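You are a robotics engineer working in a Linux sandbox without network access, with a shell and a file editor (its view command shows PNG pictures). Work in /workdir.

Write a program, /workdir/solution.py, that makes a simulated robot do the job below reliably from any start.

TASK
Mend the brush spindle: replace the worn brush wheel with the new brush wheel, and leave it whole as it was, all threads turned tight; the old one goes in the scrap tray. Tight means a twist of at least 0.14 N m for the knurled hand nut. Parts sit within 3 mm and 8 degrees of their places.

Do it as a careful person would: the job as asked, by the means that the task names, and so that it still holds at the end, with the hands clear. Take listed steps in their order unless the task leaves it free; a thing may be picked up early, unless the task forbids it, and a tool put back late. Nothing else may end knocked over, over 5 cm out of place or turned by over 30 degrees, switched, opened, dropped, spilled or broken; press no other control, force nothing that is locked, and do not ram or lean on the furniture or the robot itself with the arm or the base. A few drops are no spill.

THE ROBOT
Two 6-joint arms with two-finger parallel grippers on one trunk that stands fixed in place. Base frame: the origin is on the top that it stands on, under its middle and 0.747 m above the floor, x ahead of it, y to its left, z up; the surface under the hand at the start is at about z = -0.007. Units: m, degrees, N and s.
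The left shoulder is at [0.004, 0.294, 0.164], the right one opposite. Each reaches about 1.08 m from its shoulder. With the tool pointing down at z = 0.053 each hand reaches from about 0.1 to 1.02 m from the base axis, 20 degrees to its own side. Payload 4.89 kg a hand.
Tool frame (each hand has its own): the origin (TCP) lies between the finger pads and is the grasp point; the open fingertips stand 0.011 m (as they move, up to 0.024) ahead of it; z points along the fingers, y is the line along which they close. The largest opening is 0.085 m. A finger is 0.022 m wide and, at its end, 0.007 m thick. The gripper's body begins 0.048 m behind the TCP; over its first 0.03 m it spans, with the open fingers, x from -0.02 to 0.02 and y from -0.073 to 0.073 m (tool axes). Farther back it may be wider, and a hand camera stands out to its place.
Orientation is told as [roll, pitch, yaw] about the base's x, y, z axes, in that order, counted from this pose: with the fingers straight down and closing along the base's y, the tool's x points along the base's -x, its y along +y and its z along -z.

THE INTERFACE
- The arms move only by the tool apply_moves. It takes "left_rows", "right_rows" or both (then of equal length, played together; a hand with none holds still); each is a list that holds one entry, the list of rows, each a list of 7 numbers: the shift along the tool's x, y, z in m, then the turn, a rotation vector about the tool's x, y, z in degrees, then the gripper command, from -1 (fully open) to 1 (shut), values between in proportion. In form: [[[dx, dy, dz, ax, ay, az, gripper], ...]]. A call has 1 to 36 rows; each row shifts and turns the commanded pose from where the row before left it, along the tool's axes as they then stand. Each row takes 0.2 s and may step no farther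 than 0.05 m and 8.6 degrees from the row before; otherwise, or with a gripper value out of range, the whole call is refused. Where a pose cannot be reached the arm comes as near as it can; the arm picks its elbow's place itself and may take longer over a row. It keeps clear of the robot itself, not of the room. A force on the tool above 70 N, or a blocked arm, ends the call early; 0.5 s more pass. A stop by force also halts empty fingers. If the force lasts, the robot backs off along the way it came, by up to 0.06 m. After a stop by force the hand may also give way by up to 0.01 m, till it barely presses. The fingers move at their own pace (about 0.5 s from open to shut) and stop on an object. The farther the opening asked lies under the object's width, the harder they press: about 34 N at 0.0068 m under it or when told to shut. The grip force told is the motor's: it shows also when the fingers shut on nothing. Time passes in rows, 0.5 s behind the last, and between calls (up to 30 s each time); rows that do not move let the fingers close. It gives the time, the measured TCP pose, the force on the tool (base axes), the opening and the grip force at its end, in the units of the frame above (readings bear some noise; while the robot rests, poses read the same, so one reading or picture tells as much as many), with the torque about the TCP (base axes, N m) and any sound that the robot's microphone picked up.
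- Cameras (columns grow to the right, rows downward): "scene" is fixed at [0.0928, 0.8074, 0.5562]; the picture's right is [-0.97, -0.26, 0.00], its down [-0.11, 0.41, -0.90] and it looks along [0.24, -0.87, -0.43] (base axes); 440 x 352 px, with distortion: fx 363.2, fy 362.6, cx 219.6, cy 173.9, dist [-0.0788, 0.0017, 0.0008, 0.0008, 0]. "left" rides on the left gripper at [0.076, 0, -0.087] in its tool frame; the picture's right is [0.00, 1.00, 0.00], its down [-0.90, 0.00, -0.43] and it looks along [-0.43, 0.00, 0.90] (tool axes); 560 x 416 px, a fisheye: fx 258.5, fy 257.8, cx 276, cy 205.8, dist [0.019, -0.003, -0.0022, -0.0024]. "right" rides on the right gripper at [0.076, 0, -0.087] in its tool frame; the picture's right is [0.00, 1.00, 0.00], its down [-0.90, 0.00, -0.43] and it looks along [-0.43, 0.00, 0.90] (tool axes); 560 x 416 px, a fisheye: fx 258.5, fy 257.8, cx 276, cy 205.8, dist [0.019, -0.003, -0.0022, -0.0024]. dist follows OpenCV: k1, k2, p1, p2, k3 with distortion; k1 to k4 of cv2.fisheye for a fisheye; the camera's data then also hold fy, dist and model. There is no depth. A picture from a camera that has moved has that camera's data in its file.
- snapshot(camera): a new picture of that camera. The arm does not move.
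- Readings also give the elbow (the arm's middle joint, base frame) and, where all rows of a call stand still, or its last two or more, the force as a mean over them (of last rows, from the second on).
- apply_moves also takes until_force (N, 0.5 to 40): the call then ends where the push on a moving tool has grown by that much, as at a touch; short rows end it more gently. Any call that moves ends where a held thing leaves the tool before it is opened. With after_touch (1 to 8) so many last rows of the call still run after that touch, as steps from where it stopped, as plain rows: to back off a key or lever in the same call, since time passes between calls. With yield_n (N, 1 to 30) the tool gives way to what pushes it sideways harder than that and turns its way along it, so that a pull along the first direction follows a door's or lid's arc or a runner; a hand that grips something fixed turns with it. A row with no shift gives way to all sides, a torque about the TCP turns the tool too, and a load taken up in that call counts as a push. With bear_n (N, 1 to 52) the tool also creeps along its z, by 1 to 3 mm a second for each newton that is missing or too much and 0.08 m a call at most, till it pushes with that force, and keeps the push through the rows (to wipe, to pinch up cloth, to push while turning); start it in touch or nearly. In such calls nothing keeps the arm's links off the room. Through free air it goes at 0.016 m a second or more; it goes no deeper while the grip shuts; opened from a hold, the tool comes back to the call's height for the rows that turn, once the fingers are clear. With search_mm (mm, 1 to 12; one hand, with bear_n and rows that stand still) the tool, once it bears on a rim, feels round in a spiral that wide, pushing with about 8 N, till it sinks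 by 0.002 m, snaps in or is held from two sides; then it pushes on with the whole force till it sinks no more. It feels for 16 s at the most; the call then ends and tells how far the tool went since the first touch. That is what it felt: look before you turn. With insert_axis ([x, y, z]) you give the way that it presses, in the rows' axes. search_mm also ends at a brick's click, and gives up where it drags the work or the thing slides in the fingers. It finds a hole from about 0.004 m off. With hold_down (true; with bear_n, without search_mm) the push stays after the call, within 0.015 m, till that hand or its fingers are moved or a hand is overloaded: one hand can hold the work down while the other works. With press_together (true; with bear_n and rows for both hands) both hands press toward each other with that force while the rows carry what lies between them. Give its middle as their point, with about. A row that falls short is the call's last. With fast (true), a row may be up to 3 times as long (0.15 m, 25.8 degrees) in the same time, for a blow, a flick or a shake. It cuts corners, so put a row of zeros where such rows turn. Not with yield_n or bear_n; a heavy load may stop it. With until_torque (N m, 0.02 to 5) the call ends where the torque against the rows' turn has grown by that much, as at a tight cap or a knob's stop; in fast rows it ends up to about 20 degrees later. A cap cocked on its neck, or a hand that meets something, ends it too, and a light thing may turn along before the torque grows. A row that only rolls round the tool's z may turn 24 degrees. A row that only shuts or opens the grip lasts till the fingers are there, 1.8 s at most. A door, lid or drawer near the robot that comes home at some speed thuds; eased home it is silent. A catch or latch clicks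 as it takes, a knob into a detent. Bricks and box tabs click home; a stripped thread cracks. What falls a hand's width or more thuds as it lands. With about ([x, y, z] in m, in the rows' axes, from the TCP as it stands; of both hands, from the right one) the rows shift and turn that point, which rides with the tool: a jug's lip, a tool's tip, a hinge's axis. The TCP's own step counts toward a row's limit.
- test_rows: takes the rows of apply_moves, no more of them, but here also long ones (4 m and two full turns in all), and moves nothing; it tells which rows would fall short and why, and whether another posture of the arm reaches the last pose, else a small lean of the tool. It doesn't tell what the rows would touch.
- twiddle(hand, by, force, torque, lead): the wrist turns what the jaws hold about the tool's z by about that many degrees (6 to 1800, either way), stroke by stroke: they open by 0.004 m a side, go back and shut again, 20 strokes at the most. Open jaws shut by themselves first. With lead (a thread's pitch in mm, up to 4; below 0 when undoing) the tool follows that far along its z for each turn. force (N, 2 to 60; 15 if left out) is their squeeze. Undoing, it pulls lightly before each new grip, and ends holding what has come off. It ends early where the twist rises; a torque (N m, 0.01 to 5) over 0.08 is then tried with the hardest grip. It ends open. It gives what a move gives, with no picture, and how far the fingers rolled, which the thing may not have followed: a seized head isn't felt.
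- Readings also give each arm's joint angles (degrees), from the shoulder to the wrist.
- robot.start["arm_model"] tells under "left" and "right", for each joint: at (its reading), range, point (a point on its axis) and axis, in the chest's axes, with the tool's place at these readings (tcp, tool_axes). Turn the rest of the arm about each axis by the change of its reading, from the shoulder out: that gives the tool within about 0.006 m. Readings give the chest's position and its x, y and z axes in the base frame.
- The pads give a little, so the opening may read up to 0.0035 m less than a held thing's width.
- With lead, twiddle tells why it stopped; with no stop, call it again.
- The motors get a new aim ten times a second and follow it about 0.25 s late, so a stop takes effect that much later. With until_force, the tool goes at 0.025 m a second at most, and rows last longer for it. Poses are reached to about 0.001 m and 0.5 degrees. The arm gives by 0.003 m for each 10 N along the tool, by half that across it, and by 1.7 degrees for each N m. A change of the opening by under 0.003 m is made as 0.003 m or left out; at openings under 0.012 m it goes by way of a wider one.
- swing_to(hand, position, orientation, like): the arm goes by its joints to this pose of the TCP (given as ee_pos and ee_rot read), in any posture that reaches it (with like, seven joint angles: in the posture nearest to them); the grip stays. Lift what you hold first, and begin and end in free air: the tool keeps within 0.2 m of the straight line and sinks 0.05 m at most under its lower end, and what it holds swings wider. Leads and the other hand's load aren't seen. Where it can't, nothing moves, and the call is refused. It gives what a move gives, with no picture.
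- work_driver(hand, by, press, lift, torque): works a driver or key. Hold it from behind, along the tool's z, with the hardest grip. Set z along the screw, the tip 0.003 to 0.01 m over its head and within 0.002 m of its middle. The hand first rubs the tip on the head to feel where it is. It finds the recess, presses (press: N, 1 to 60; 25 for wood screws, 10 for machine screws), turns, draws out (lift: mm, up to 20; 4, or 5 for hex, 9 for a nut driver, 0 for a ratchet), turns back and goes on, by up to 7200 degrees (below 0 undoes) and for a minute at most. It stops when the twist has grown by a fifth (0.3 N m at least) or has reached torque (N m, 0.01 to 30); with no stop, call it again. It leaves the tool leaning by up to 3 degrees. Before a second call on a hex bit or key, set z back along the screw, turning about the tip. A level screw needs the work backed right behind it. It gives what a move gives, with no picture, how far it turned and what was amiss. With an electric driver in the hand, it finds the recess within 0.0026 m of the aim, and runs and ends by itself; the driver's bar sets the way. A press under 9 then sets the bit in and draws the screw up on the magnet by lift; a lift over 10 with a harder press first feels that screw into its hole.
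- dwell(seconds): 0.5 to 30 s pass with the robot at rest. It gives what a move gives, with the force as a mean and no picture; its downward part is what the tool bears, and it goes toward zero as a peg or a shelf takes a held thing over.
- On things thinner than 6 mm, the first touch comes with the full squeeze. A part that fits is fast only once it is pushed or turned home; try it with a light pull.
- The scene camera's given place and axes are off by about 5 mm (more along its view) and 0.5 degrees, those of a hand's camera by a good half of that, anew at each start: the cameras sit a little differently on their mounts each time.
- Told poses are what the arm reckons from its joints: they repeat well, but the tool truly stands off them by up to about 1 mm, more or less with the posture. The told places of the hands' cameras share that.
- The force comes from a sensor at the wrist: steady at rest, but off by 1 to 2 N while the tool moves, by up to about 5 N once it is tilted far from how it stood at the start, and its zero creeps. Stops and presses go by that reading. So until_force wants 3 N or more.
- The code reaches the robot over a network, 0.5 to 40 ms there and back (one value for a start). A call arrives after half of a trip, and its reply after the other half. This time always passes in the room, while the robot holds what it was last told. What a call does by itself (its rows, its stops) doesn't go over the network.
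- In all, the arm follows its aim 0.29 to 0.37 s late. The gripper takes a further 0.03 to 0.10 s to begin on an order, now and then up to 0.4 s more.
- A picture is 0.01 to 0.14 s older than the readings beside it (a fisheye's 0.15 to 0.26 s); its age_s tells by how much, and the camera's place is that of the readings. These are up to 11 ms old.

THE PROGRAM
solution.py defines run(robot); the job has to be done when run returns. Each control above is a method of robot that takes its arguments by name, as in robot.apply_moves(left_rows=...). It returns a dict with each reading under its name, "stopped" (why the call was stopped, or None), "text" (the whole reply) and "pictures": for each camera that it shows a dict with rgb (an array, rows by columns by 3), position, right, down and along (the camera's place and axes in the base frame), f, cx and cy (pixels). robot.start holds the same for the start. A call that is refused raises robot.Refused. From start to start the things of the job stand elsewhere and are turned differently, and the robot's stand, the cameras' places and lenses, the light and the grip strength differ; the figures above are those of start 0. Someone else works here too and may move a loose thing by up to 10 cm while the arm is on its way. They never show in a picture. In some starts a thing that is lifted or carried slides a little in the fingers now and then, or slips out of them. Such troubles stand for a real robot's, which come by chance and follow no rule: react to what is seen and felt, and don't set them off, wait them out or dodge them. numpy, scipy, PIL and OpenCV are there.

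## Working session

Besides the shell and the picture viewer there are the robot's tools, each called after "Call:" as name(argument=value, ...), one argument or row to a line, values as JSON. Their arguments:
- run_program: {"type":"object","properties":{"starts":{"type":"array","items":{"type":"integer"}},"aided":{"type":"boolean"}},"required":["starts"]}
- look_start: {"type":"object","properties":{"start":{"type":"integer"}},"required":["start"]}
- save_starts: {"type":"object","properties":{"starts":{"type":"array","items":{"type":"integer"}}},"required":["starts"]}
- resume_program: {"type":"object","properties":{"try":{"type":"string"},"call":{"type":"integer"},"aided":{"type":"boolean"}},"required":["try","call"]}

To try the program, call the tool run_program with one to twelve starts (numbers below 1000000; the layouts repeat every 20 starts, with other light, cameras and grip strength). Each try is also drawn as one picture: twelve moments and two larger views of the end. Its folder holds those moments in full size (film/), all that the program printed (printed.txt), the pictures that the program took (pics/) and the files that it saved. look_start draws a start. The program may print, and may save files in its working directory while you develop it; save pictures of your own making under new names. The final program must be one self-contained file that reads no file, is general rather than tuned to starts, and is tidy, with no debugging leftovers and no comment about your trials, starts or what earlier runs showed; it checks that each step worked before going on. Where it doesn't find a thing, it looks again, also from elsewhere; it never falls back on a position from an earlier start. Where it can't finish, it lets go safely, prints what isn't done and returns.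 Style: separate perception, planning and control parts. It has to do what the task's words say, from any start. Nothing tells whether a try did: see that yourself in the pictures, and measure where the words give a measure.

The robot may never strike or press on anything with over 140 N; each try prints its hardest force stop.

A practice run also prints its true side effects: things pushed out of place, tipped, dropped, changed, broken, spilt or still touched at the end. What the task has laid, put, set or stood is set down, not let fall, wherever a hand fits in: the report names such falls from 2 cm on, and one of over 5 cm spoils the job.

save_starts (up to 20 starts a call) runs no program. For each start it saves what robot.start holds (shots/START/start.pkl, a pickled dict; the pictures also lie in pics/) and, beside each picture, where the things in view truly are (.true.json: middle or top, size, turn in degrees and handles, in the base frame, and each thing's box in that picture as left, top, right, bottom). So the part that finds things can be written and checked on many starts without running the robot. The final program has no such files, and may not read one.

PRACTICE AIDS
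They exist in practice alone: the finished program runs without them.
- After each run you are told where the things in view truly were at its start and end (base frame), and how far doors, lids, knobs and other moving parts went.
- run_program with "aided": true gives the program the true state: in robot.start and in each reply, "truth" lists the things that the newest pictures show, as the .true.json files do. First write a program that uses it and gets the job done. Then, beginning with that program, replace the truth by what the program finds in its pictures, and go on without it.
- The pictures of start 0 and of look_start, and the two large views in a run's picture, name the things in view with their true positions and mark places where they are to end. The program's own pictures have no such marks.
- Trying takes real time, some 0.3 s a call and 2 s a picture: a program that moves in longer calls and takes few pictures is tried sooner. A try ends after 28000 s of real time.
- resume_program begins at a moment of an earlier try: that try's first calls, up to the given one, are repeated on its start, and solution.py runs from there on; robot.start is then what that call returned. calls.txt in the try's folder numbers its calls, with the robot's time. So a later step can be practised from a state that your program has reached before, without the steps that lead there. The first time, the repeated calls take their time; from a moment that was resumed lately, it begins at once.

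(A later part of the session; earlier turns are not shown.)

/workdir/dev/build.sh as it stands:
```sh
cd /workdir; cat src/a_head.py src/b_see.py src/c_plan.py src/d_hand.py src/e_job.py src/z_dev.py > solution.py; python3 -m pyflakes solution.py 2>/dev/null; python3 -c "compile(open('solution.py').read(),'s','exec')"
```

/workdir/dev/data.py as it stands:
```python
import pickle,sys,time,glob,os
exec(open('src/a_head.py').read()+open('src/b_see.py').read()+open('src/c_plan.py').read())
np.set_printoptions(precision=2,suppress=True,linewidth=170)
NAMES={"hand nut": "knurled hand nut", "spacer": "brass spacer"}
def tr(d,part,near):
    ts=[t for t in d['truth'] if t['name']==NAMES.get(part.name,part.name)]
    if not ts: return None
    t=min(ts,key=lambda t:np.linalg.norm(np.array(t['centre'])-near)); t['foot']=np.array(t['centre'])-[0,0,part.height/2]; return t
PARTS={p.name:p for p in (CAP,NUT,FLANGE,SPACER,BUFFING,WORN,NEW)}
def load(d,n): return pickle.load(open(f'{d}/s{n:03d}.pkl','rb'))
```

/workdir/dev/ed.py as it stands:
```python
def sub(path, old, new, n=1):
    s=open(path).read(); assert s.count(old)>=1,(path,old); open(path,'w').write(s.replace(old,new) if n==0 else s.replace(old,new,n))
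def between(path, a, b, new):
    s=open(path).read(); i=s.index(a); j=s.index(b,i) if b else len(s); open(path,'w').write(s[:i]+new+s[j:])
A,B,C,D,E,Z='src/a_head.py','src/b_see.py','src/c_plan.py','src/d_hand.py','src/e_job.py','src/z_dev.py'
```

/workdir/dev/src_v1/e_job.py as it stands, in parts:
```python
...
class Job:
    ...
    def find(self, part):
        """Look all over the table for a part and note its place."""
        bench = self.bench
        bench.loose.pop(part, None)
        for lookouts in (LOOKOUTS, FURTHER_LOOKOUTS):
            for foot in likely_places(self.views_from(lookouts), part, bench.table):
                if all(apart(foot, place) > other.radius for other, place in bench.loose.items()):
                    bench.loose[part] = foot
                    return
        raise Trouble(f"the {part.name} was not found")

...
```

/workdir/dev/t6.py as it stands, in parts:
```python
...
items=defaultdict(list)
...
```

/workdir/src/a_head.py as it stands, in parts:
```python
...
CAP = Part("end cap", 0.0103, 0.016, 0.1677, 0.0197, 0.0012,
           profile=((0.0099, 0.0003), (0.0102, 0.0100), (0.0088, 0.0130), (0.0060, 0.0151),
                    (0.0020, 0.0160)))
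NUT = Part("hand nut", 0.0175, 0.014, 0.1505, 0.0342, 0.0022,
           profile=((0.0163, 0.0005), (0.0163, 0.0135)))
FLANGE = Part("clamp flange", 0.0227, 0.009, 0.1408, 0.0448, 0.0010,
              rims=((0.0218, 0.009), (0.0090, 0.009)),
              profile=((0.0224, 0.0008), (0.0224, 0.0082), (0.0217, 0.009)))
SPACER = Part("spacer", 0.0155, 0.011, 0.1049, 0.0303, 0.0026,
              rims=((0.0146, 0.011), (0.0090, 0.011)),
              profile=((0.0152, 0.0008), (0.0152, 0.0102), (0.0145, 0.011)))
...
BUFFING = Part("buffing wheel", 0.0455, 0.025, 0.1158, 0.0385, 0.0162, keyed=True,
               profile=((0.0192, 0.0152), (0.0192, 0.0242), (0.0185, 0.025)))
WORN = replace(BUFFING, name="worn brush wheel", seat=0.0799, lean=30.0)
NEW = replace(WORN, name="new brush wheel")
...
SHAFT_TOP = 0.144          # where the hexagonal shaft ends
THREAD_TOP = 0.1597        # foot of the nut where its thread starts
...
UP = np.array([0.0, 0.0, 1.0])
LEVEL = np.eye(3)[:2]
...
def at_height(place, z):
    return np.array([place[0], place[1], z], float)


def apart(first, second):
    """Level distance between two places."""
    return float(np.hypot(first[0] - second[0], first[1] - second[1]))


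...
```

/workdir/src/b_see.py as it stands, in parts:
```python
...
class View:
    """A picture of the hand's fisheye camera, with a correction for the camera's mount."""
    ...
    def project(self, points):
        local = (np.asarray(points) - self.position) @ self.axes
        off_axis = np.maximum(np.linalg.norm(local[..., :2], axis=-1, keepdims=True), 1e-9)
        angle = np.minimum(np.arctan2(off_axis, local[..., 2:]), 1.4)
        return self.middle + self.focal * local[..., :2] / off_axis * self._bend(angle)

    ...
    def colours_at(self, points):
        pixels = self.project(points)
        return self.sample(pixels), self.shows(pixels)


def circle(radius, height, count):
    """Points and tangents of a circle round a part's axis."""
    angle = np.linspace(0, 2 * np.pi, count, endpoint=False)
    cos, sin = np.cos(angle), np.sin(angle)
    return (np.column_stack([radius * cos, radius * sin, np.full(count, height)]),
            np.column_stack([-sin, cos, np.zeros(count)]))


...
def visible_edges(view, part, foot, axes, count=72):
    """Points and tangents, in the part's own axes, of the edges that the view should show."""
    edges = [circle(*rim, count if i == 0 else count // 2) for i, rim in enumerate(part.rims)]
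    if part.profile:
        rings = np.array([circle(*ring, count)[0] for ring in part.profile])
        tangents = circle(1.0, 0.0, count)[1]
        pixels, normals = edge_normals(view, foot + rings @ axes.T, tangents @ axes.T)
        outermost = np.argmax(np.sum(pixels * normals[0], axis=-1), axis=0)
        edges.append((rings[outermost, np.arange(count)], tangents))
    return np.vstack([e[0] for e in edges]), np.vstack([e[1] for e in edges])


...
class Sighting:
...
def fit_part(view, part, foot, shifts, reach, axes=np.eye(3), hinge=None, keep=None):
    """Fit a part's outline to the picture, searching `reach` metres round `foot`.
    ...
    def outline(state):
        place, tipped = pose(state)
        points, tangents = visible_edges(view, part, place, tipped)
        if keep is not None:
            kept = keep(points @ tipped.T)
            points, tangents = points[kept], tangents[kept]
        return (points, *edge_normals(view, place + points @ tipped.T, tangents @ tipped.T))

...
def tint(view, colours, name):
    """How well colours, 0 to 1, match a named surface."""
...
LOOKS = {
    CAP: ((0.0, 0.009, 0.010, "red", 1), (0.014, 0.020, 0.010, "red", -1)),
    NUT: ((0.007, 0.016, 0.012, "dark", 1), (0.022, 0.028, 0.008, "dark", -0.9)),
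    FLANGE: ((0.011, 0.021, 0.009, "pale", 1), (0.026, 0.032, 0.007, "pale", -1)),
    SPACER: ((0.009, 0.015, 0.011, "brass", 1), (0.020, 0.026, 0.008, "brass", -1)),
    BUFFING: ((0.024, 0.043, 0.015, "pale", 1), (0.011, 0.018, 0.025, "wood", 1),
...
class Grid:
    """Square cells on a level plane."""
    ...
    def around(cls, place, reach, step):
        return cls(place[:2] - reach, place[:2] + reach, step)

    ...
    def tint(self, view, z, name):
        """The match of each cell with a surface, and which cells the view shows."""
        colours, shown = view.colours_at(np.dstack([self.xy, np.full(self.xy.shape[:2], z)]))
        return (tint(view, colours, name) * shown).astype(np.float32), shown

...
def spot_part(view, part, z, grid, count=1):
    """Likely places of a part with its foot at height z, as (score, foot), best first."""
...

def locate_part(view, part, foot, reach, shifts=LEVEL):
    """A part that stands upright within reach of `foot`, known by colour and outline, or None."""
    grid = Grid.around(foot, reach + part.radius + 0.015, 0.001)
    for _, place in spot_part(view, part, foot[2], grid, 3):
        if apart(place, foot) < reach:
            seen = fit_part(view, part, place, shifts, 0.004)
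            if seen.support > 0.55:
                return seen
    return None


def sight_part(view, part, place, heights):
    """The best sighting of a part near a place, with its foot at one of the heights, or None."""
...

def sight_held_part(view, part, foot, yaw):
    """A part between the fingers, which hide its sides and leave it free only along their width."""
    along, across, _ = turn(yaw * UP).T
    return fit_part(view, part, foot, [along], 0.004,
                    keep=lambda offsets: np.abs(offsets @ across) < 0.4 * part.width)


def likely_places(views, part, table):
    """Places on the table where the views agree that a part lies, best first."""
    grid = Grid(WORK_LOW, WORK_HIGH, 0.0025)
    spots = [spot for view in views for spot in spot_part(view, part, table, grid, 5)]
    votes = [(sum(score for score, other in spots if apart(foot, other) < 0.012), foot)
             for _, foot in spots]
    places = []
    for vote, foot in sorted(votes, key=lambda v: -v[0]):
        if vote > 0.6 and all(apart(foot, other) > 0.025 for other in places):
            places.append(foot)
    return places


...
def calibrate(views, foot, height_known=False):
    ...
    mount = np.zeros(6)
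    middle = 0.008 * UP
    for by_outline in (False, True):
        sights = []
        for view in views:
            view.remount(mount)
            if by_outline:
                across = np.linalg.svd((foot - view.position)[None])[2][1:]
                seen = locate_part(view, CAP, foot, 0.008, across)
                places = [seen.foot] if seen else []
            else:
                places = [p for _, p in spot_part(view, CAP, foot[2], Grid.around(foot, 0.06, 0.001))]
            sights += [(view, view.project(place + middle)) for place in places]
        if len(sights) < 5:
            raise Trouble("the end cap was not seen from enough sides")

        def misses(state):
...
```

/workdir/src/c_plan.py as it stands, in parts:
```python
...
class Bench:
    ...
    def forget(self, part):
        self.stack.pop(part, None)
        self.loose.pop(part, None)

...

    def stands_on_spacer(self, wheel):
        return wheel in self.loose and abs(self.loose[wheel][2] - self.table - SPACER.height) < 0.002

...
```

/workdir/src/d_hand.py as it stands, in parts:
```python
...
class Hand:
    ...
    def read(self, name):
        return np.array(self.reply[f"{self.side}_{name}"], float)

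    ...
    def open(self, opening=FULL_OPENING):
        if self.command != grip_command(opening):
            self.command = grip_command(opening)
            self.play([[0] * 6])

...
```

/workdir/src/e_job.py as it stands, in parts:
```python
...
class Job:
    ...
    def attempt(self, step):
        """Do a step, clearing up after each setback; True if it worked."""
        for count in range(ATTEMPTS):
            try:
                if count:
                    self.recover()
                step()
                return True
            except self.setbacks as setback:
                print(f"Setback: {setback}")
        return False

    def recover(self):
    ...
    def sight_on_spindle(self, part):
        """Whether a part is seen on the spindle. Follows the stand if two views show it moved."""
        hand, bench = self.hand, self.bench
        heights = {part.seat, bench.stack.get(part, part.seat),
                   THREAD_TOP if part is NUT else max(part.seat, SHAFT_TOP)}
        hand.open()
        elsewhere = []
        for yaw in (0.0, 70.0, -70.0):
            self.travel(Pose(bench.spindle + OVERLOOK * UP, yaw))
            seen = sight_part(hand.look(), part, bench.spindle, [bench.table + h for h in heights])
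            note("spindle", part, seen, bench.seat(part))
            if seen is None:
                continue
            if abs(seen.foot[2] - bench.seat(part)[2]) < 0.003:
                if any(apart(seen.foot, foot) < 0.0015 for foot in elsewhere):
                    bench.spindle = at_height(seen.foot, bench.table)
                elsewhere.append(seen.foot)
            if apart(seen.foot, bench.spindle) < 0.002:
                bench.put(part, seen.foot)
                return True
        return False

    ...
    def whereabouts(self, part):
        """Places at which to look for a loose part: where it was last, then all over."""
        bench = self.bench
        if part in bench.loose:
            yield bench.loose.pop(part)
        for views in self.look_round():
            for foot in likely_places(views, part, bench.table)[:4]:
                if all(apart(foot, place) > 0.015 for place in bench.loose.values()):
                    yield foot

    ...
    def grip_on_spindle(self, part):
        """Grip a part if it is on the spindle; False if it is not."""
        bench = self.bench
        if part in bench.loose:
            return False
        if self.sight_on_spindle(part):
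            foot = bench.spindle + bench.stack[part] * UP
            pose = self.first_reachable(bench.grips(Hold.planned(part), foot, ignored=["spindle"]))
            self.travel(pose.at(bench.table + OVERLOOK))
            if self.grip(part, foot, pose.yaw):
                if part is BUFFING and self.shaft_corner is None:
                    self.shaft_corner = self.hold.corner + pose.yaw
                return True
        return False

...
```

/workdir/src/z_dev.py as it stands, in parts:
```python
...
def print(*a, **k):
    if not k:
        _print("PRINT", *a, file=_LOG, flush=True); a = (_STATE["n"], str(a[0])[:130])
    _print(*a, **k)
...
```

Call:
run_program(
  starts=[2,5,15],
  aided=true,
)

```text
start 2: the program ran to its end; ended at 565 s after 400 calls; force stops 0; side effects: none; picture: runs/022_start2/film.png
truly, at the start (base frame, m): spindle stand middle [0.209, 0.055, 0.088], turned -79.0 degrees; black brush wheel middle [0.209, 0.055, 0.056], turned -79.0 degrees; new brush wheel middle [0.337, 0.188, 0.013], turned 160.0 degrees; buffing wheel middle [0.209, 0.055, 0.128], turned -79.0 degrees; clamp flange middle [0.209, 0.055, 0.145], turned -79.0 degrees; knurled hand nut middle [0.209, 0.055, 0.158], turned -79.0 degrees; end cap middle [0.209, 0.055, 0.176], turned -79.0 degrees; worn brush wheel middle [0.209, 0.055, 0.092], turned -79.0 degrees; scrap tray inside top [0.33, -0.124, 0.004], turned -105.0 degrees; leaflet middle [0.589, 0.084, 0.133], turned -80.0 degrees; scrap tray middle [0.33, -0.124, 0.011], turned -105.0 degrees; bearing oil bottle cap middle [0.668, -0.387, 0.119], turned -84.0 degrees
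truly, at the end (base frame, m): spindle stand middle [0.209, 0.055, 0.088], turned -79.0 degrees; black brush wheel middle [0.209, 0.055, 0.056], turned -79.0 degrees; new brush wheel middle [0.337, 0.188, 0.013], turned 160.0 degrees; buffing wheel middle [0.209, 0.055, 0.128], turned -79.0 degrees; clamp flange middle [0.209, 0.055, 0.145], turned -79.0 degrees; knurled hand nut middle [0.189, -0.201, 0.007], turned 26.0 degrees; end cap middle [0.371, 0.06, 0.008], turned -79.0 degrees; worn brush wheel middle [0.209, 0.055, 0.092], turned -79.0 degrees; scrap tray inside top [0.33, -0.124, 0.004], turned -105.0 degrees; scrap tray middle [0.33, -0.124, 0.011], turned -105.0 degrees; leaflet middle [0.589, 0.084, 0.133], turned -80.0 degrees
139 Setback: the clamp flange was not found where it can be gripped
175 Setback: the clamp flange was not found where it can be gripped
211 Setback: the clamp flange was not found where it can be gripped
247 Setback: the clamp flange was not found where it can be gripped
283 Setback: the clamp flange was not found where it can be gripped
319 Setback: the clamp flange was not found where it can be gripped
355 Setback: the clamp flange was not found where it can be gripped
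391 Setback: the clamp flange was not found where it can be gripped
400 Not done: take off the clamp flange; take off the buffing wheel; take off the spacer; lay the worn brush wheel in the scrap tray; 
400 robot 565.0 s, real 487 s, calls 400

start 5: the program ran to its end; ended at 574 s after 400 calls; force stops 0; side effects: none; picture: runs/022_start5/film.png
truly, at the start (base frame, m): spindle stand middle [0.235, 0.122, 0.081], turned -81.0 degrees; black brush wheel middle [0.235, 0.122, 0.05], turned -81.0 degrees; new brush wheel middle [0.275, 0.291, 0.006], turned -82.0 degrees; buffing wheel middle [0.235, 0.122, 0.122], turned -81.0 degrees; clamp flange middle [0.235, 0.122, 0.139], turned -81.0 degrees; knurled hand nut middle [0.235, 0.122, 0.151], turned -81.0 degrees; end cap middle [0.235, 0.122, 0.169], turned -81.0 degrees; worn brush wheel middle [0.235, 0.122, 0.086], turned -81.0 degrees; scrap tray inside top [0.19, -0.107, -0.002], turned -78.0 degrees; leaflet middle [0.521, 0.227, 0.126], turned -68.0 degrees; scrap tray middle [0.19, -0.107, 0.005], turned -78.0 degrees
truly, at the end (base frame, m): spindle stand middle [0.235, 0.122, 0.081], turned -81.0 degrees; black brush wheel middle [0.235, 0.122, 0.05], turned -81.0 degrees; new brush wheel middle [0.275, 0.291, 0.006], turned -82.0 degrees; buffing wheel middle [0.235, 0.122, 0.122], turned -81.0 degrees; clamp flange middle [0.235, 0.122, 0.139], turned -81.0 degrees; knurled hand nut middle [0.411, 0.08, 0.001], turned -22.0 degrees; end cap middle [0.35, 0.02, 0.002], turned -79.0 degrees; worn brush wheel middle [0.235, 0.122, 0.086], turned -81.0 degrees; scrap tray inside top [0.19, -0.107, -0.002], turned -78.0 degrees; scrap tray middle [0.19, -0.107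, 0.005], turned -78.0 degrees; leaflet middle [0.521, 0.227, 0.126], turned -68.0 degrees
139 Setback: the clamp flange was not found where it can be gripped
175 Setback: the clamp flange was not found where it can be gripped
211 Setback: the clamp flange was not found where it can be gripped
247 Setback: the clamp flange was not found where it can be gripped
283 Setback: the clamp flange was not found where it can be gripped
319 Setback: the clamp flange was not found where it can be gripped
355 Setback: the clamp flange was not found where it can be gripped
391 Setback: the clamp flange was not found where it can be gripped
400 Not done: take off the clamp flange; take off the buffing wheel; take off the spacer; lay the worn brush wheel in the scrap tray; 
400 robot 573.7 s, real 485 s, calls 400

start 15: the program ran to its end; ended at 568 s after 403 calls; force stops 0; side effects: none; picture: runs/022_start15/film.png
truly, at the start (base frame, m): spindle stand middle [0.394, 0.168, 0.085], turned -127.0 degrees; black brush wheel middle [0.394, 0.168, 0.053], turned -127.0 degrees; new brush wheel middle [0.212, 0.326, 0.009], turned -130.0 degrees; buffing wheel middle [0.394, 0.168, 0.125], turned -127.0 degrees; clamp flange middle [0.394, 0.168, 0.142], turned -127.0 degrees; knurled hand nut middle [0.394, 0.168, 0.155], turned -127.0 degrees; end cap middle [0.394, 0.168, 0.173], turned -127.0 degrees; worn brush wheel middle [0.394, 0.168, 0.089], turned -127.0 degrees; scrap tray inside top [0.425, -0.036, 0.001], turned -108.0 degrees; leaflet middle [0.663, 0.025, 0.129], turned -96.0 degrees; scrap tray middle [0.425, -0.036, 0.008], turned -108.0 degrees
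truly, at the end (base frame, m): spindle stand middle [0.394, 0.168, 0.085], turned -127.0 degrees; black brush wheel middle [0.394, 0.168, 0.053], turned -127.0 degrees; new brush wheel middle [0.212, 0.326, 0.009], turned -130.0 degrees; buffing wheel middle [0.394, 0.168, 0.125], turned -127.0 degrees; clamp flange middle [0.394, 0.168, 0.142], turned -127.0 degrees; knurled hand nut middle [0.269, 0.06, 0.004], turned 64.0 degrees; end cap middle [0.47, 0.3, 0.005], turned 144.0 degrees; worn brush wheel middle [0.394, 0.168, 0.089], turned -127.0 degrees; scrap tray inside top [0.425, -0.036, 0.001], turned -108.0 degrees; scrap tray middle [0.425, -0.036, 0.008], turned -108.0 degrees; leaflet middle [0.663, 0.025, 0.129], turned -96.0 degrees
142 Setback: the clamp flange was not found where it can be gripped
178 Setback: the clamp flange was not found where it can be gripped
214 Setback: the clamp flange was not found where it can be gripped
250 Setback: the clamp flange was not found where it can be gripped
286 Setback: the clamp flange was not found where it can be gripped
322 Setback: the clamp flange was not found where it can be gripped
358 Setback: the clamp flange was not found where it can be gripped
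394 Setback: the clamp flange was not found where it can be gripped
403 Not done: take off the clamp flange; take off the buffing wheel; take off the spacer; lay the worn brush wheel in the scrap tray; 
403 robot 567.8 s, real 493 s, calls 403
```

```bash
cd /workdir && grep NOTE runs/022_start15/log.txt | head -9 | cut -c1-150; cat > dev/t7.py <<'E'
src=open('dev/t6.py').read(); exec(src[:src.index('def ev')])
def colour(view, part, foot):
    out=[]
    for inner, outer, height, name, wanted in LOOKS[part]:
        rings=np.array([circle(r,height,36)[0] for r in np.linspace(inner,outer,5)])
        c,sh=view.colours_at(foot+rings); out.append((tint(view,c,name)*sh).mean())
    return out
order=[CAP,NUT,FLANGE,BUFFING,SPACER,WORN]
for p in order+[NEW]:
    for ctx in ('spindle','table'):
        r=np.array([colour(v,p,c)+[fit_part(v,p,c,LEVEL,.004).support] for k,v,c,H,yaw in items[p.name] if k==ctx])
        if len(r): print(p.name,ctx,'min',r.min(0),'max',r.max(0))
print('false on spindle')
for p,q in zip(order,order[1:]):
    for h in {p.seat, THREAD_TOP if p is NUT else max(p.seat,SHAFT_TOP)}:
        r=[]
        for k,v,c,H,yaw in items[q.name]:
            if k!='spindle': continue
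            f=c+(h-q.seat)*UP; s=fit_part(v,p,f,LEVEL,.004); r.append(colour(v,p,s.foot)+[s.support,apart(s.foot,f)*1000])
        r=np.array(r); print(p.name,h,'min',r.min(0),'max',r.max(0))
E
python3 dev/t7.py
```

```text
NOTE spindle end cap snap 10 [0.1 -0.1 0.0] sup 0.94 vs truth [0.5 -0.5 -0.1] tilt 0 yaw -127.0
NOTE set end cap snap 10 [0.8 0.1 -0.1] sup 0.00 vs truth [0.8 -0.1 25.1] tilt 0 yaw 144.0
NOTE table end cap snap 11 [-0.1 -0.5 0.1] sup 1.00 vs truth [0.7 -0.4 0.2] tilt 0 yaw 144.0
NOTE spindle hand nut snap 12 [-0.0 -0.2 0.0] sup 0.95 vs truth [0.4 -0.6 -0.3] tilt 0 yaw -127.0
NOTE set hand nut snap 12 [-0.1 -0.6 -0.3] sup 0.00 vs truth [0.9 0.4 25.0] tilt 0 yaw 64.0
NOTE table hand nut snap 13 [-0.5 -0.1 0.3] sup 0.99 vs truth [0.5 -0.7 0.2] tilt 0 yaw 64.0
NOTE spindle clamp flange snap 14 UNSEEN
NOTE spindle clamp flange snap 15 UNSEEN
NOTE spindle clamp flange snap 16 UNSEEN
end cap spindle min [1.   0.04 0.9 ] max [1.   0.07 1.  ]
end cap table min [0.97 0.   0.97] max [1.   0.02 1.  ]
hand nut spindle min [0.88 0.08 0.9 ] max [0.91 0.18 0.99]
hand nut table min [0.92 0.   0.96] max [0.97 0.   1.  ]
clamp flange spindle min [0.98 0.91 0.59] max [1.   0.98 0.74]
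clamp flange table min [0.92 0.   0.8 ] max [1.   0.   0.86]
buffing wheel spindle min [0.9  0.85 0.   0.79] max [0.96 0.92 0.26 0.9 ]
buffing wheel table min [0.93 1.   0.   0.81] max [0.99 1.   0.   0.94]
spacer spindle min [0.72 0.   0.62] max [0.78 0.07 0.78]
spacer table min [0.93 0.   0.8 ] max [1.   0.   0.88]
worn brush wheel spindle min [0.94 0.75 0.59 0.88] max [1.   0.91 0.68 0.97]
new brush wheel table min [0.53 0.44 0.   0.86] max [0.99 1.   0.   1.  ]
false on spindle
end cap 0.1677 min [0.   0.   0.41 2.91] max [0.   0.01 0.54 7.24]
hand nut 0.1505 min [0.06 0.   0.32 4.31] max [0.19 0.19 0.54 7.86]
hand nut 0.1597 min [0.04 0.   0.2  3.38] max [0.16 0.1  0.4  6.39]
clamp flange 0.1408 min [0.44 0.59 0.4  1.49] max [0.83 0.99 0.52 6.39]
clamp flange 0.144 min [0.56 0.59 0.37 1.4 ] max [0.83 0.95 0.51 5.51]
buffing wheel 0.1158 min [0.33 0.4  0.   0.48 2.13] max [0.47 0.87 0.17 0.65 5.2 ]
buffing wheel 0.144 min [0.14 0.   0.   0.26 3.46] max [0.42 0.45 0.34 0.44 6.82]
spacer 0.1049 min [0.   0.   0.31 3.26] max [0.36 0.01 0.4  4.31]
spacer 0.144 min [0.   0.   0.33 2.97] max [0.26 0.   0.48 4.83]
```

```bash
cd /workdir && python3 - <<'E'
exec(open('dev/ed.py').read())
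between(B,'def locate_part','def sight_held_part','''def colour_match(view, part, foot):
    """How well, 0 to 1, the view shows a part's own colours at a place."""
    match = 1.0
    for inner, outer, height, name, wanted in LOOKS[part]:
        if wanted > 0:
            rings = np.array([circle(r, height, 36)[0] for r in np.linspace(inner, outer, 5)])
            colours, shown = view.colours_at(foot + rings)
            match *= np.mean(tint(view, colours, name) * shown)
    return match


def locate_part(view, part, place, heights, reach=0.12, shifts=LEVEL):
    """An upright part near a place, with its foot at one of the heights, or None.

    It is known by its colours and by its outline.
    """
    grid = Grid.around(place, reach + part.radius + 0.015, 0.001)
    starts = [at_height(place, z) for z in heights]
    starts += [foot for z in heights for _, foot in spot_part(view, part, z, grid, 3)
               if apart(foot, place) < reach]
    fits = [fit_part(view, part, foot, shifts, 0.004) for foot in starts]
    return max((seen for seen in fits
                if seen.support > 0.52 and colour_match(view, part, seen.foot) > 0.25),
               key=lambda seen: seen.support - 0.1 * (apart(seen.foot, place) > 0.002),
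               default=None)


''')
sub(B,'seen = locate_part(view, CAP, foot, 0.008, across)','seen = locate_part(view, CAP, foot, [foot[2]], 0.008, across)')
sub(E,'sight_part(','locate_part(',0)
E
sh dev/build.sh; cat > dev/t8.py <<'E'
exec(open('dev/data.py').read())
for s in (2,5,15):
    d=f'runs/022_start{s}'
    for n in (14,15,16):
        p=load(d,n); v=View(p,p['mount']); S=p['spindle']; t=time.time()
        x=locate_part(v,FLANGE,S,[S[2]+FLANGE.seat,S[2]+SHAFT_TOP]); print(s,n,x and ((x.foot-S)*1000,round(x.support,2)),round(time.time()-t,2))
    P=[load(d,n) for n in range(17,23)]; V=[View(p,p['mount']) for p in P]
    for part in (CAP,NUT,FLANGE,SPACER,BUFFING,WORN,NEW):
        t=[tr(p,part,S) for p in P]; t=[x for x in t if x]
        print('  ',part.name,[[round(apart(f,t[0]['foot'])*1000) if t else f for f in likely_places(W,part,S[2])] for W in (V[:3],V)])
E
python3 dev/t8.py
```

```text
2 14 (array([ -0.55,   0.26, 140.8 ]), 0.7) 0.19
2 15 (array([  0.23,  -0.17, 140.8 ]), 0.77) 0.16
2 16 (array([ -0.35,   1.92, 144.  ]), 0.76) 0.18
   end cap [[4, 224, 224], [4, 224, 224, 465, 234, 138]]
   hand nut [[11, 546, 524, 503, 788, 672, 279, 151], [11, 503, 599, 788, 546, 524, 577, 478, 594, 494, 672, 279, 151]]
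   clamp flange [[365, 597, 382], [186, 378, 365, 642, 597, 683, 589]]
   spacer [[array([0.34, 0.19, 0.  ]), array([0.49, 0.53, 0.  ]), array([0.47, 0.73, 0.  ]), array([0.56, 0.54, 0.  ])], [array([ 0.66, -0.36,  0.  ]), array([0.34, 0.19, 0.  ]), array([0.49, 0.53, 0.  ]), array([0.47, 0.73, 0.  ]), array([0.56, 0.54, 0.  ]), array([ 0.69, -0.42,  0.  ])]]
   buffing wheel [[666, 725], [666, 621, 648, 703, 677, 725]]
   worn brush wheel [[665], [647, 665, 618]]
   new brush wheel [[4], [4]]
5 14 (array([ -0.19,   0.59, 140.8 ]), 0.69) 0.21
5 15 (array([ -0.32,   0.38, 140.8 ]), 0.62) 0.17
5 16 (array([ -0.45,   0.56, 140.8 ]), 0.6) 0.13
   end cap [[4, 357, 508, 184], [4, 357, 508, 184]]
   hand nut [[4, 498, 247, 374, 356, 627, 204, 538, 230, 521, 148], [4, 159, 498, 543, 247, 198, 374, 356, 627, 204, 583, 288, 538, 320, 474, 221, 163, 230, 521]]
   clamp flange [[172, 307, 643, 288, 669], [178, 307, 643, 274, 702, 275, 68, 669]]
   spacer [[array([ 0.49,  0.58, -0.01]), array([ 0.55,  0.59, -0.01])], [array([ 0.49,  0.58, -0.01]), array([ 0.7 , -0.3 , -0.01]), array([ 0.55,  0.59, -0.01])]]
   buffing wheel [[634, 605, 654], [634, 605, 654, 689, 668]]
   worn brush wheel [[626, 645], [645, 642, 576, 626]]
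   new brush wheel [[1], [1]]
15 14 (array([ -1.58,   0.66, 144.  ]), 0.55) 0.18
15 15 (array([ -0.41,  -0.8 , 144.  ]), 0.64) 0.14
15 16 (array([  0.23,  -1.57, 140.8 ]), 0.53) 0.16
   end cap [[1, 423, 258], [1, 423, 258]]
   hand nut [[3, 418, 430, 161, 192], [3, 656, 143, 418, 174, 624, 591, 430, 648, 192]]
   clamp flange [[242, 437, 375, 298], [242, 375, 700, 437, 217, 334, 630, 298]]
   spacer [[array([ 0.2,  0.3, -0. ])], [array([ 0.68,  0.56, -0.  ]), array([ 0.2,  0.3, -0. ]), array([ 0.22,  0.33, -0.  ]), array([ 0.73, -0.44, -0.  ]), array([ 0.23,  0.3 , -0.  ])]]
   buffing wheel [[], [246, 332]]
   worn brush wheel [[267], [331, 267, 254]]
   new brush wheel [[1], [10]]
```

```bash
cd /workdir && cat > dev/t9.py <<'E'
src=open('dev/t6.py').read(); exec(src[:src.index('def ev')])
X=[(v,c) for k,v,c,H,yaw in items['clamp flange'] if k=='spindle']
for s in (2,5,15):
    for n in (14,15,16,23,24,25):
        p=load(f'runs/022_start{s}',n); X.append((View(p,p['mount']),p['spindle']+FLANGE.seat*UP))
fl=FLANGE.profile
for rims,prof in [(FLANGE.rims,fl),(((.0224,.009),(.009,.009)),()),(((.009,.009),),fl),(((.0221,.009),(.009,.009)),()),(((.0221,.009),(.009,.009)),fl),(((.0221,.0086),(.009,.009)),())]:
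    P=replace(FLANGE,rims=rims,profile=prof)
    r=np.array([(apart(x.foot,c)*1000,x.support) for v,c in X for x in [fit_part(v,P,c,LEVEL,.004)]])
    print(rims,bool(prof),'err',r[:,0].mean().round(2),np.sort(r[:,0])[-4:],'sup',r[:,1].mean().round(2),np.sort(r[:,1])[:4])
ims=[]
for v,c in X[14::6]+X[15::6]:
    u=v.project(c+.009*UP).astype(int); im=np.asarray(v.picture['rgb'])[u[1]-55:u[1]+55,u[0]-60:u[0]+60,::-1]; ims.append(cv2.resize(im,None,fx=3,fy=3,interpolation=cv2.INTER_CUBIC))
cv2.imwrite('v/m.png',np.vstack([np.hstack(ims[:3]),np.hstack(ims[3:])]))
E
python3 dev/t9.py
```

```text
((0.0218, 0.009), (0.009, 0.009)) True err 0.79 [1.37 1.59 2.1  2.58] sup 0.64 [0.47 0.48 0.53 0.54]
((0.0224, 0.009), (0.009, 0.009)) False err 0.42 [0.84 0.93 0.96 0.97] sup 0.69 [0.57 0.59 0.59 0.61]
((0.009, 0.009),) True err 0.65 [1.89 1.89 2.42 3.44] sup 0.67 [0.53 0.56 0.58 0.59]
((0.0221, 0.009), (0.009, 0.009)) False err 0.54 [0.77 0.8  0.83 1.8 ] sup 0.71 [0.58 0.59 0.61 0.61]
((0.0221, 0.009), (0.009, 0.009)) True err 0.68 [0.95 0.97 1.71 1.9 ] sup 0.64 [0.5  0.53 0.55 0.56]
((0.0221, 0.0086), (0.009, 0.009)) False err 0.48 [0.75 0.76 0.78 1.9 ] sup 0.73 [0.57 0.58 0.6  0.62]
```

View /workdir/v/m.png

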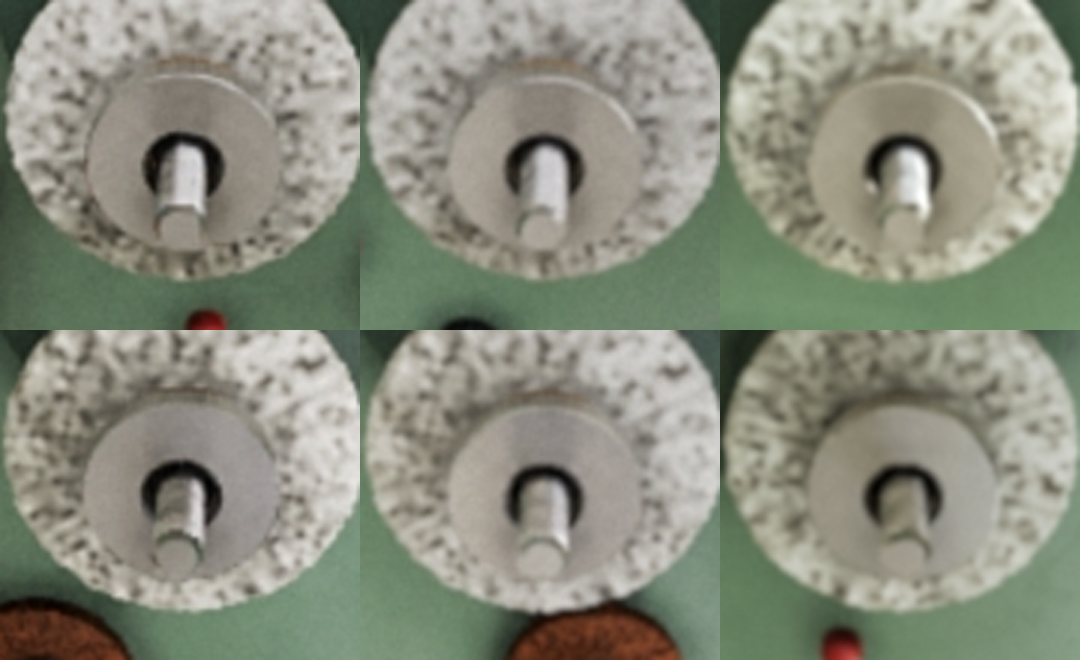

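```bash
cd /workdir && python3 - <<'E'
exec(open('dev/ed.py').read())
sub(A,'''              rims=((0.0218, 0.009), (0.0090, 0.009)),
              profile=((0.0224, 0.0008), (0.0224, 0.0082), (0.0217, 0.009)))''','''              rims=((0.0222, 0.0088), (0.0090, 0.009)))''')
sub(B,'edges = [circle(*rim, count if i == 0 else count // 2) for i, rim in enumerate(part.rims)]','edges = [circle(*rim, count) for rim in part.rims]')
between(B,'    votes = [(sum(score','    places = []','''    votes = []
    for _, foot in spots:
        scores, feet = zip(*(spot for spot in spots if apart(foot, spot[1]) < 0.012))
        votes.append((sum(scores), np.median(feet, axis=0)))
''')
sub(E,'''        heights = {part.seat, bench.stack.get(part, part.seat),
                   THREAD_TOP if part is NUT else max(part.seat, SHAFT_TOP)}
''','')
sub(E,'bench.spindle, [bench.table + h for h in heights])','bench.spindle, bench.spindle_levels(part))')
sub(E,'if apart(seen.foot, bench.spindle) < 0.002:','if apart(seen.foot, bench.spindle) < 0.0025:')
sub(E,'if all(apart(foot, place) > 0.015 for place in bench.loose.values()):','if all(apart(foot, place) > other.radius for other, place in bench.loose.items()):')
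sub(E,'''        if self.sight_on_spindle(part):
''','''        if self.sight_on_spindle(part) or part in bench.stack:
''')
sub(E,'''                return True
        return False

    def pick_up''','''                return True
        bench.forget(part)
        return False

    def pick_up''')
sub(C,'''    def stands_on_spacer''','''    def spindle_levels(self, part):
        """The heights at which a part may rest on the spindle."""
        if part is NUT:
            heights = [self.stack.get(part, part.seat), THREAD_TOP]
        else:
            heights = [part.seat] + [SHAFT_TOP] * (part.seat < SHAFT_TOP - 0.01)
        return self.table + np.array(heights)

    def stands_on_spacer''')
E
sh dev/build.sh; sed -i 's/^for rims,prof in .*/for rims,prof in [(FLANGE.rims,())]:/' dev/t9.py; python3 dev/t9.py; python3 dev/t6.py "J=[(p.name,p) for p in (FLANGE,SPACER,CAP)]"
```

```text
((0.0222, 0.0088), (0.009, 0.009)) False err 0.38 [0.77 0.86 0.9  0.98] sup 0.73 [0.6  0.62 0.63 0.64]
clamp flange ((0.0222, 0.0088), (0.009, 0.009)) ()
   hold_pin   7 x -0.09±0.56 y -0.19±0.28 sup 0.77 min 0.72 z   0.4±0.4
   hold_sp   14 x  0.09±0.31 y -0.16±0.35 sup 0.73 min 0.61 z  -2.4±0.9
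   hold_tab   7 x  0.06±0.37 y  0.05±0.21 sup 0.89 min 0.78 z  -0.5±0.5
   spindle   14 x -0.02±0.21 y -0.04±0.40 sup 0.72 min 0.60 z  -3.1±2.5
   table      7 x  0.19±0.49 y -0.10±0.39 sup 0.73 min 0.67 z  -2.9±0.6
spacer ((0.0146, 0.011), (0.009, 0.011)) ((0.0152, 0.0008), (0.0152, 0.0102), (0.0145, 0.011))
   hold_pin   8 x  0.21±0.54 y -0.21±0.50 sup 0.80 min 0.62 z  -1.6±0.6
   hold_sp   12 x  0.16±0.41 y -0.22±0.43 sup 0.67 min 0.61 z  -0.2±0.6
   hold_tab   8 x  0.13±0.80 y -0.23±0.27 sup 0.82 min 0.77 z  -0.6±0.2
   spindle   12 x  0.15±0.19 y -0.03±0.25 sup 0.72 min 0.68 z   2.4±1.2
   table      8 x  0.12±0.72 y -0.26±0.25 sup 0.79 min 0.75 z  -1.5±0.4
end cap () ((0.0099, 0.0003), (0.0102, 0.01), (0.0088, 0.013), (0.006, 0.0151), (0.002, 0.016))
   hold_pin   7 x  0.13±0.38 y -0.13±0.59 sup 0.93 min 0.87 z  -0.7±0.9
   hold_sp   14 x  0.03±0.22 y -0.01±0.12 sup 0.98 min 0.82 z  -0.8±0.6
   hold_tab   7 x  0.21±0.43 y  0.06±0.50 sup 0.90 min 0.58 z  -2.0±1.4
   spindle   14 x  0.05±0.15 y -0.07±0.12 sup 0.97 min 0.90 z  -0.6±0.4
   table      7 x  0.17±0.49 y  0.12±0.53 sup 0.99 min 0.97 z  -1.8±0.6
```

Call:
run_program(
  starts=[2,5,9,15],
  aided=true,
)

```text
start 2: the program ran to its end; ended at 646 s after 425 calls; force stops 0; side effects: none; picture: runs/023_start2/film.png
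truly, at the start (base frame, m): spindle stand middle [0.209, 0.055, 0.088], turned -79.0 degrees; black brush wheel middle [0.209, 0.055, 0.056], turned -79.0 degrees; new brush wheel middle [0.337, 0.188, 0.013], turned 160.0 degrees; buffing wheel middle [0.209, 0.055, 0.128], turned -79.0 degrees; clamp flange middle [0.209, 0.055, 0.145], turned -79.0 degrees; knurled hand nut middle [0.209, 0.055, 0.158], turned -79.0 degrees; end cap middle [0.209, 0.055, 0.176], turned -79.0 degrees; worn brush wheel middle [0.209, 0.055, 0.092], turned -79.0 degrees; scrap tray inside top [0.33, -0.124, 0.004], turned -105.0 degrees; leaflet middle [0.589, 0.084, 0.133], turned -80.0 degrees; scrap tray middle [0.33, -0.124, 0.011], turned -105.0 degrees; bearing oil bottle cap middle [0.668, -0.387, 0.119], turned -84.0 degrees
truly, at the end (base frame, m): spindle stand middle [0.209, 0.055, 0.088], turned -79.0 degrees; black brush wheel middle [0.209, 0.055, 0.056], turned -79.0 degrees; new brush wheel middle [0.209, 0.056, 0.092], turned -139.0 degrees; buffing wheel middle [0.209, 0.055, 0.128], turned -20.0 degrees; clamp flange middle [0.209, 0.055, 0.145], turned 88.0 degrees; knurled hand nut middle [0.209, 0.055, 0.158], turned 69.0 degrees; end cap middle [0.209, 0.055, 0.176], turned -68.0 degrees; worn brush wheel middle [0.328, -0.124, 0.017], turned -75.0 degrees; scrap tray inside top [0.33, -0.124, 0.004], turned -105.0 degrees; scrap tray middle [0.33, -0.124, 0.011], turned -105.0 degrees; leaflet middle [0.589, 0.084, 0.133], turned -80.0 degrees
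177 Setback: the arm fell short of its goal
235 Setback: stopped in row 10 (left hand): the held thing left the tool; the commanded pose is now the measured one
425 The spindle is mended and the worn wheel lies in the scrap tray.
425 robot 645.9 s, real 876 s, calls 425

start 5: the program ran to its end; ended at 679 s after 436 calls; force stops 0; side effects: none; picture: runs/023_start5/film.png
truly, at the start (base frame, m): spindle stand middle [0.235, 0.122, 0.081], turned -81.0 degrees; black brush wheel middle [0.235, 0.122, 0.05], turned -81.0 degrees; new brush wheel middle [0.275, 0.291, 0.006], turned -82.0 degrees; buffing wheel middle [0.235, 0.122, 0.122], turned -81.0 degrees; clamp flange middle [0.235, 0.122, 0.139], turned -81.0 degrees; knurled hand nut middle [0.235, 0.122, 0.151], turned -81.0 degrees; end cap middle [0.235, 0.122, 0.169], turned -81.0 degrees; worn brush wheel middle [0.235, 0.122, 0.086], turned -81.0 degrees; scrap tray inside top [0.19, -0.107, -0.002], turned -78.0 degrees; leaflet middle [0.521, 0.227, 0.126], turned -68.0 degrees; scrap tray middle [0.19, -0.107, 0.005], turned -78.0 degrees
truly, at the end (base frame, m): spindle stand middle [0.235, 0.122, 0.081], turned -81.0 degrees; black brush wheel middle [0.235, 0.122, 0.05], turned -81.0 degrees; new brush wheel middle [0.235, 0.122, 0.086], turned -78.0 degrees; buffing wheel middle [0.235, 0.122, 0.122], turned -79.0 degrees; clamp flange middle [0.235, 0.122, 0.139], turned -175.0 degrees; knurled hand nut middle [0.235, 0.122, 0.151], turned 105.0 degrees; end cap middle [0.235, 0.122, 0.169], turned -79.0 degrees; worn brush wheel middle [0.194, -0.105, 0.01], turned -81.0 degrees; scrap tray inside top [0.19, -0.107, -0.002], turned -78.0 degrees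; leaflet middle [0.521, 0.227, 0.126], turned -68.0 degrees; scrap tray middle [0.19, -0.107, 0.005], turned -78.0 degrees
315 Setback: stopped in row 31 (left hand): the held thing left the tool; the commanded pose is now the measured one
436 The spindle is mended and the worn wheel lies in the scrap tray.
436 robot 678.5 s, real 860 s, calls 436

start 9: the program ran to its end; ended at 686 s after 425 calls; force stops 0; side effects: none; picture: runs/023_start9/film.png
truly, at the start (base frame, m): spindle stand middle [0.312, 0.054, 0.08], turned -51.0 degrees; black brush wheel middle [0.312, 0.054, 0.049], turned -51.0 degrees; new brush wheel middle [0.263, 0.246, 0.005], turned -49.0 degrees; buffing wheel middle [0.312, 0.054, 0.12], turned -51.0 degrees; clamp flange middle [0.312, 0.054, 0.137], turned -51.0 degrees; knurled hand nut middle [0.312, 0.054, 0.15], turned -51.0 degrees; end cap middle [0.312, 0.054, 0.168], turned -51.0 degrees; worn brush wheel middle [0.312, 0.054, 0.084], turned -51.0 degrees; scrap tray inside top [0.332, -0.131, -0.004], turned -80.0 degrees; leaflet middle [0.591, 0.044, 0.125], turned -85.0 degrees; bearing oil bottle cap middle [0.773, -0.377, 0.112], turned -78.0 degrees; scrap tray middle [0.332, -0.131, 0.003], turned -80.0 degrees
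truly, at the end (base frame, m): spindle stand middle [0.312, 0.054, 0.08], turned -51.0 degrees; black brush wheel middle [0.313, 0.054, 0.049], turned -50.0 degrees; new brush wheel middle [0.313, 0.054, 0.084], turned -48.0 degrees; buffing wheel middle [0.312, 0.054, 0.12], turned -52.0 degrees; clamp flange middle [0.313, 0.054, 0.137], turned 40.0 degrees; knurled hand nut middle [0.312, 0.054, 0.15], turned -32.0 degrees; end cap middle [0.312, 0.054, 0.168], turned -173.0 degrees; worn brush wheel middle [0.334, -0.131, 0.009], turned -50.0 degrees; scrap tray inside top [0.332, -0.131, -0.004], turned -80.0 degrees; leaflet middle [0.591, 0.044, 0.125], turned -85.0 degrees; scrap tray middle [0.332, -0.131, 0.003], turned -80.0 degrees
256 Setback: stopped in row 13 (left hand): the held thing left the tool; the commanded pose is now the measured one
425 The spindle is mended and the worn wheel lies in the scrap tray.
425 robot 685.7 s, real 880 s, calls 425

start 15: the program ran to its end; ended at 586 s after 395 calls; force stops 0; side effects: none; picture: runs/023_start15/film.png
truly, at the start (base frame, m): spindle stand middle [0.394, 0.168, 0.085], turned -127.0 degrees; black brush wheel middle [0.394, 0.168, 0.053], turned -127.0 degrees; new brush wheel middle [0.212, 0.326, 0.009], turned -130.0 degrees; buffing wheel middle [0.394, 0.168, 0.125], turned -127.0 degrees; clamp flange middle [0.394, 0.168, 0.142], turned -127.0 degrees; knurled hand nut middle [0.394, 0.168, 0.155], turned -127.0 degrees; end cap middle [0.394, 0.168, 0.173], turned -127.0 degrees; worn brush wheel middle [0.394, 0.168, 0.089], turned -127.0 degrees; scrap tray inside top [0.425, -0.036, 0.001], turned -108.0 degrees; leaflet middle [0.663, 0.025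, 0.129], turned -96.0 degrees; scrap tray middle [0.425, -0.036, 0.008], turned -108.0 degrees
truly, at the end (base frame, m): spindle stand middle [0.394, 0.168, 0.085], turned -127.0 degrees; black brush wheel middle [0.394, 0.168, 0.053], turned -128.0 degrees; new brush wheel middle [0.394, 0.167, 0.089], turned -124.0 degrees; buffing wheel middle [0.394, 0.168, 0.125], turned -125.0 degrees; clamp flange middle [0.394, 0.168, 0.142], turned -98.0 degrees; knurled hand nut middle [0.394, 0.168, 0.155], turned 75.0 degrees; end cap middle [0.394, 0.168, 0.173], turned -157.0 degrees; worn brush wheel middle [0.423, -0.035, 0.013], turned -98.0 degrees; scrap tray inside top [0.425, -0.036, 0.001], turned -108.0 degrees; scrap tray middle [0.425, -0.036, 0.008], turned -108.0 degrees; leaflet middle [0.663, 0.025, 0.129], turned -96.0 degrees
395 The spindle is mended and the worn wheel lies in the scrap tray.
395 robot 586.2 s, real 728 s, calls 395
```

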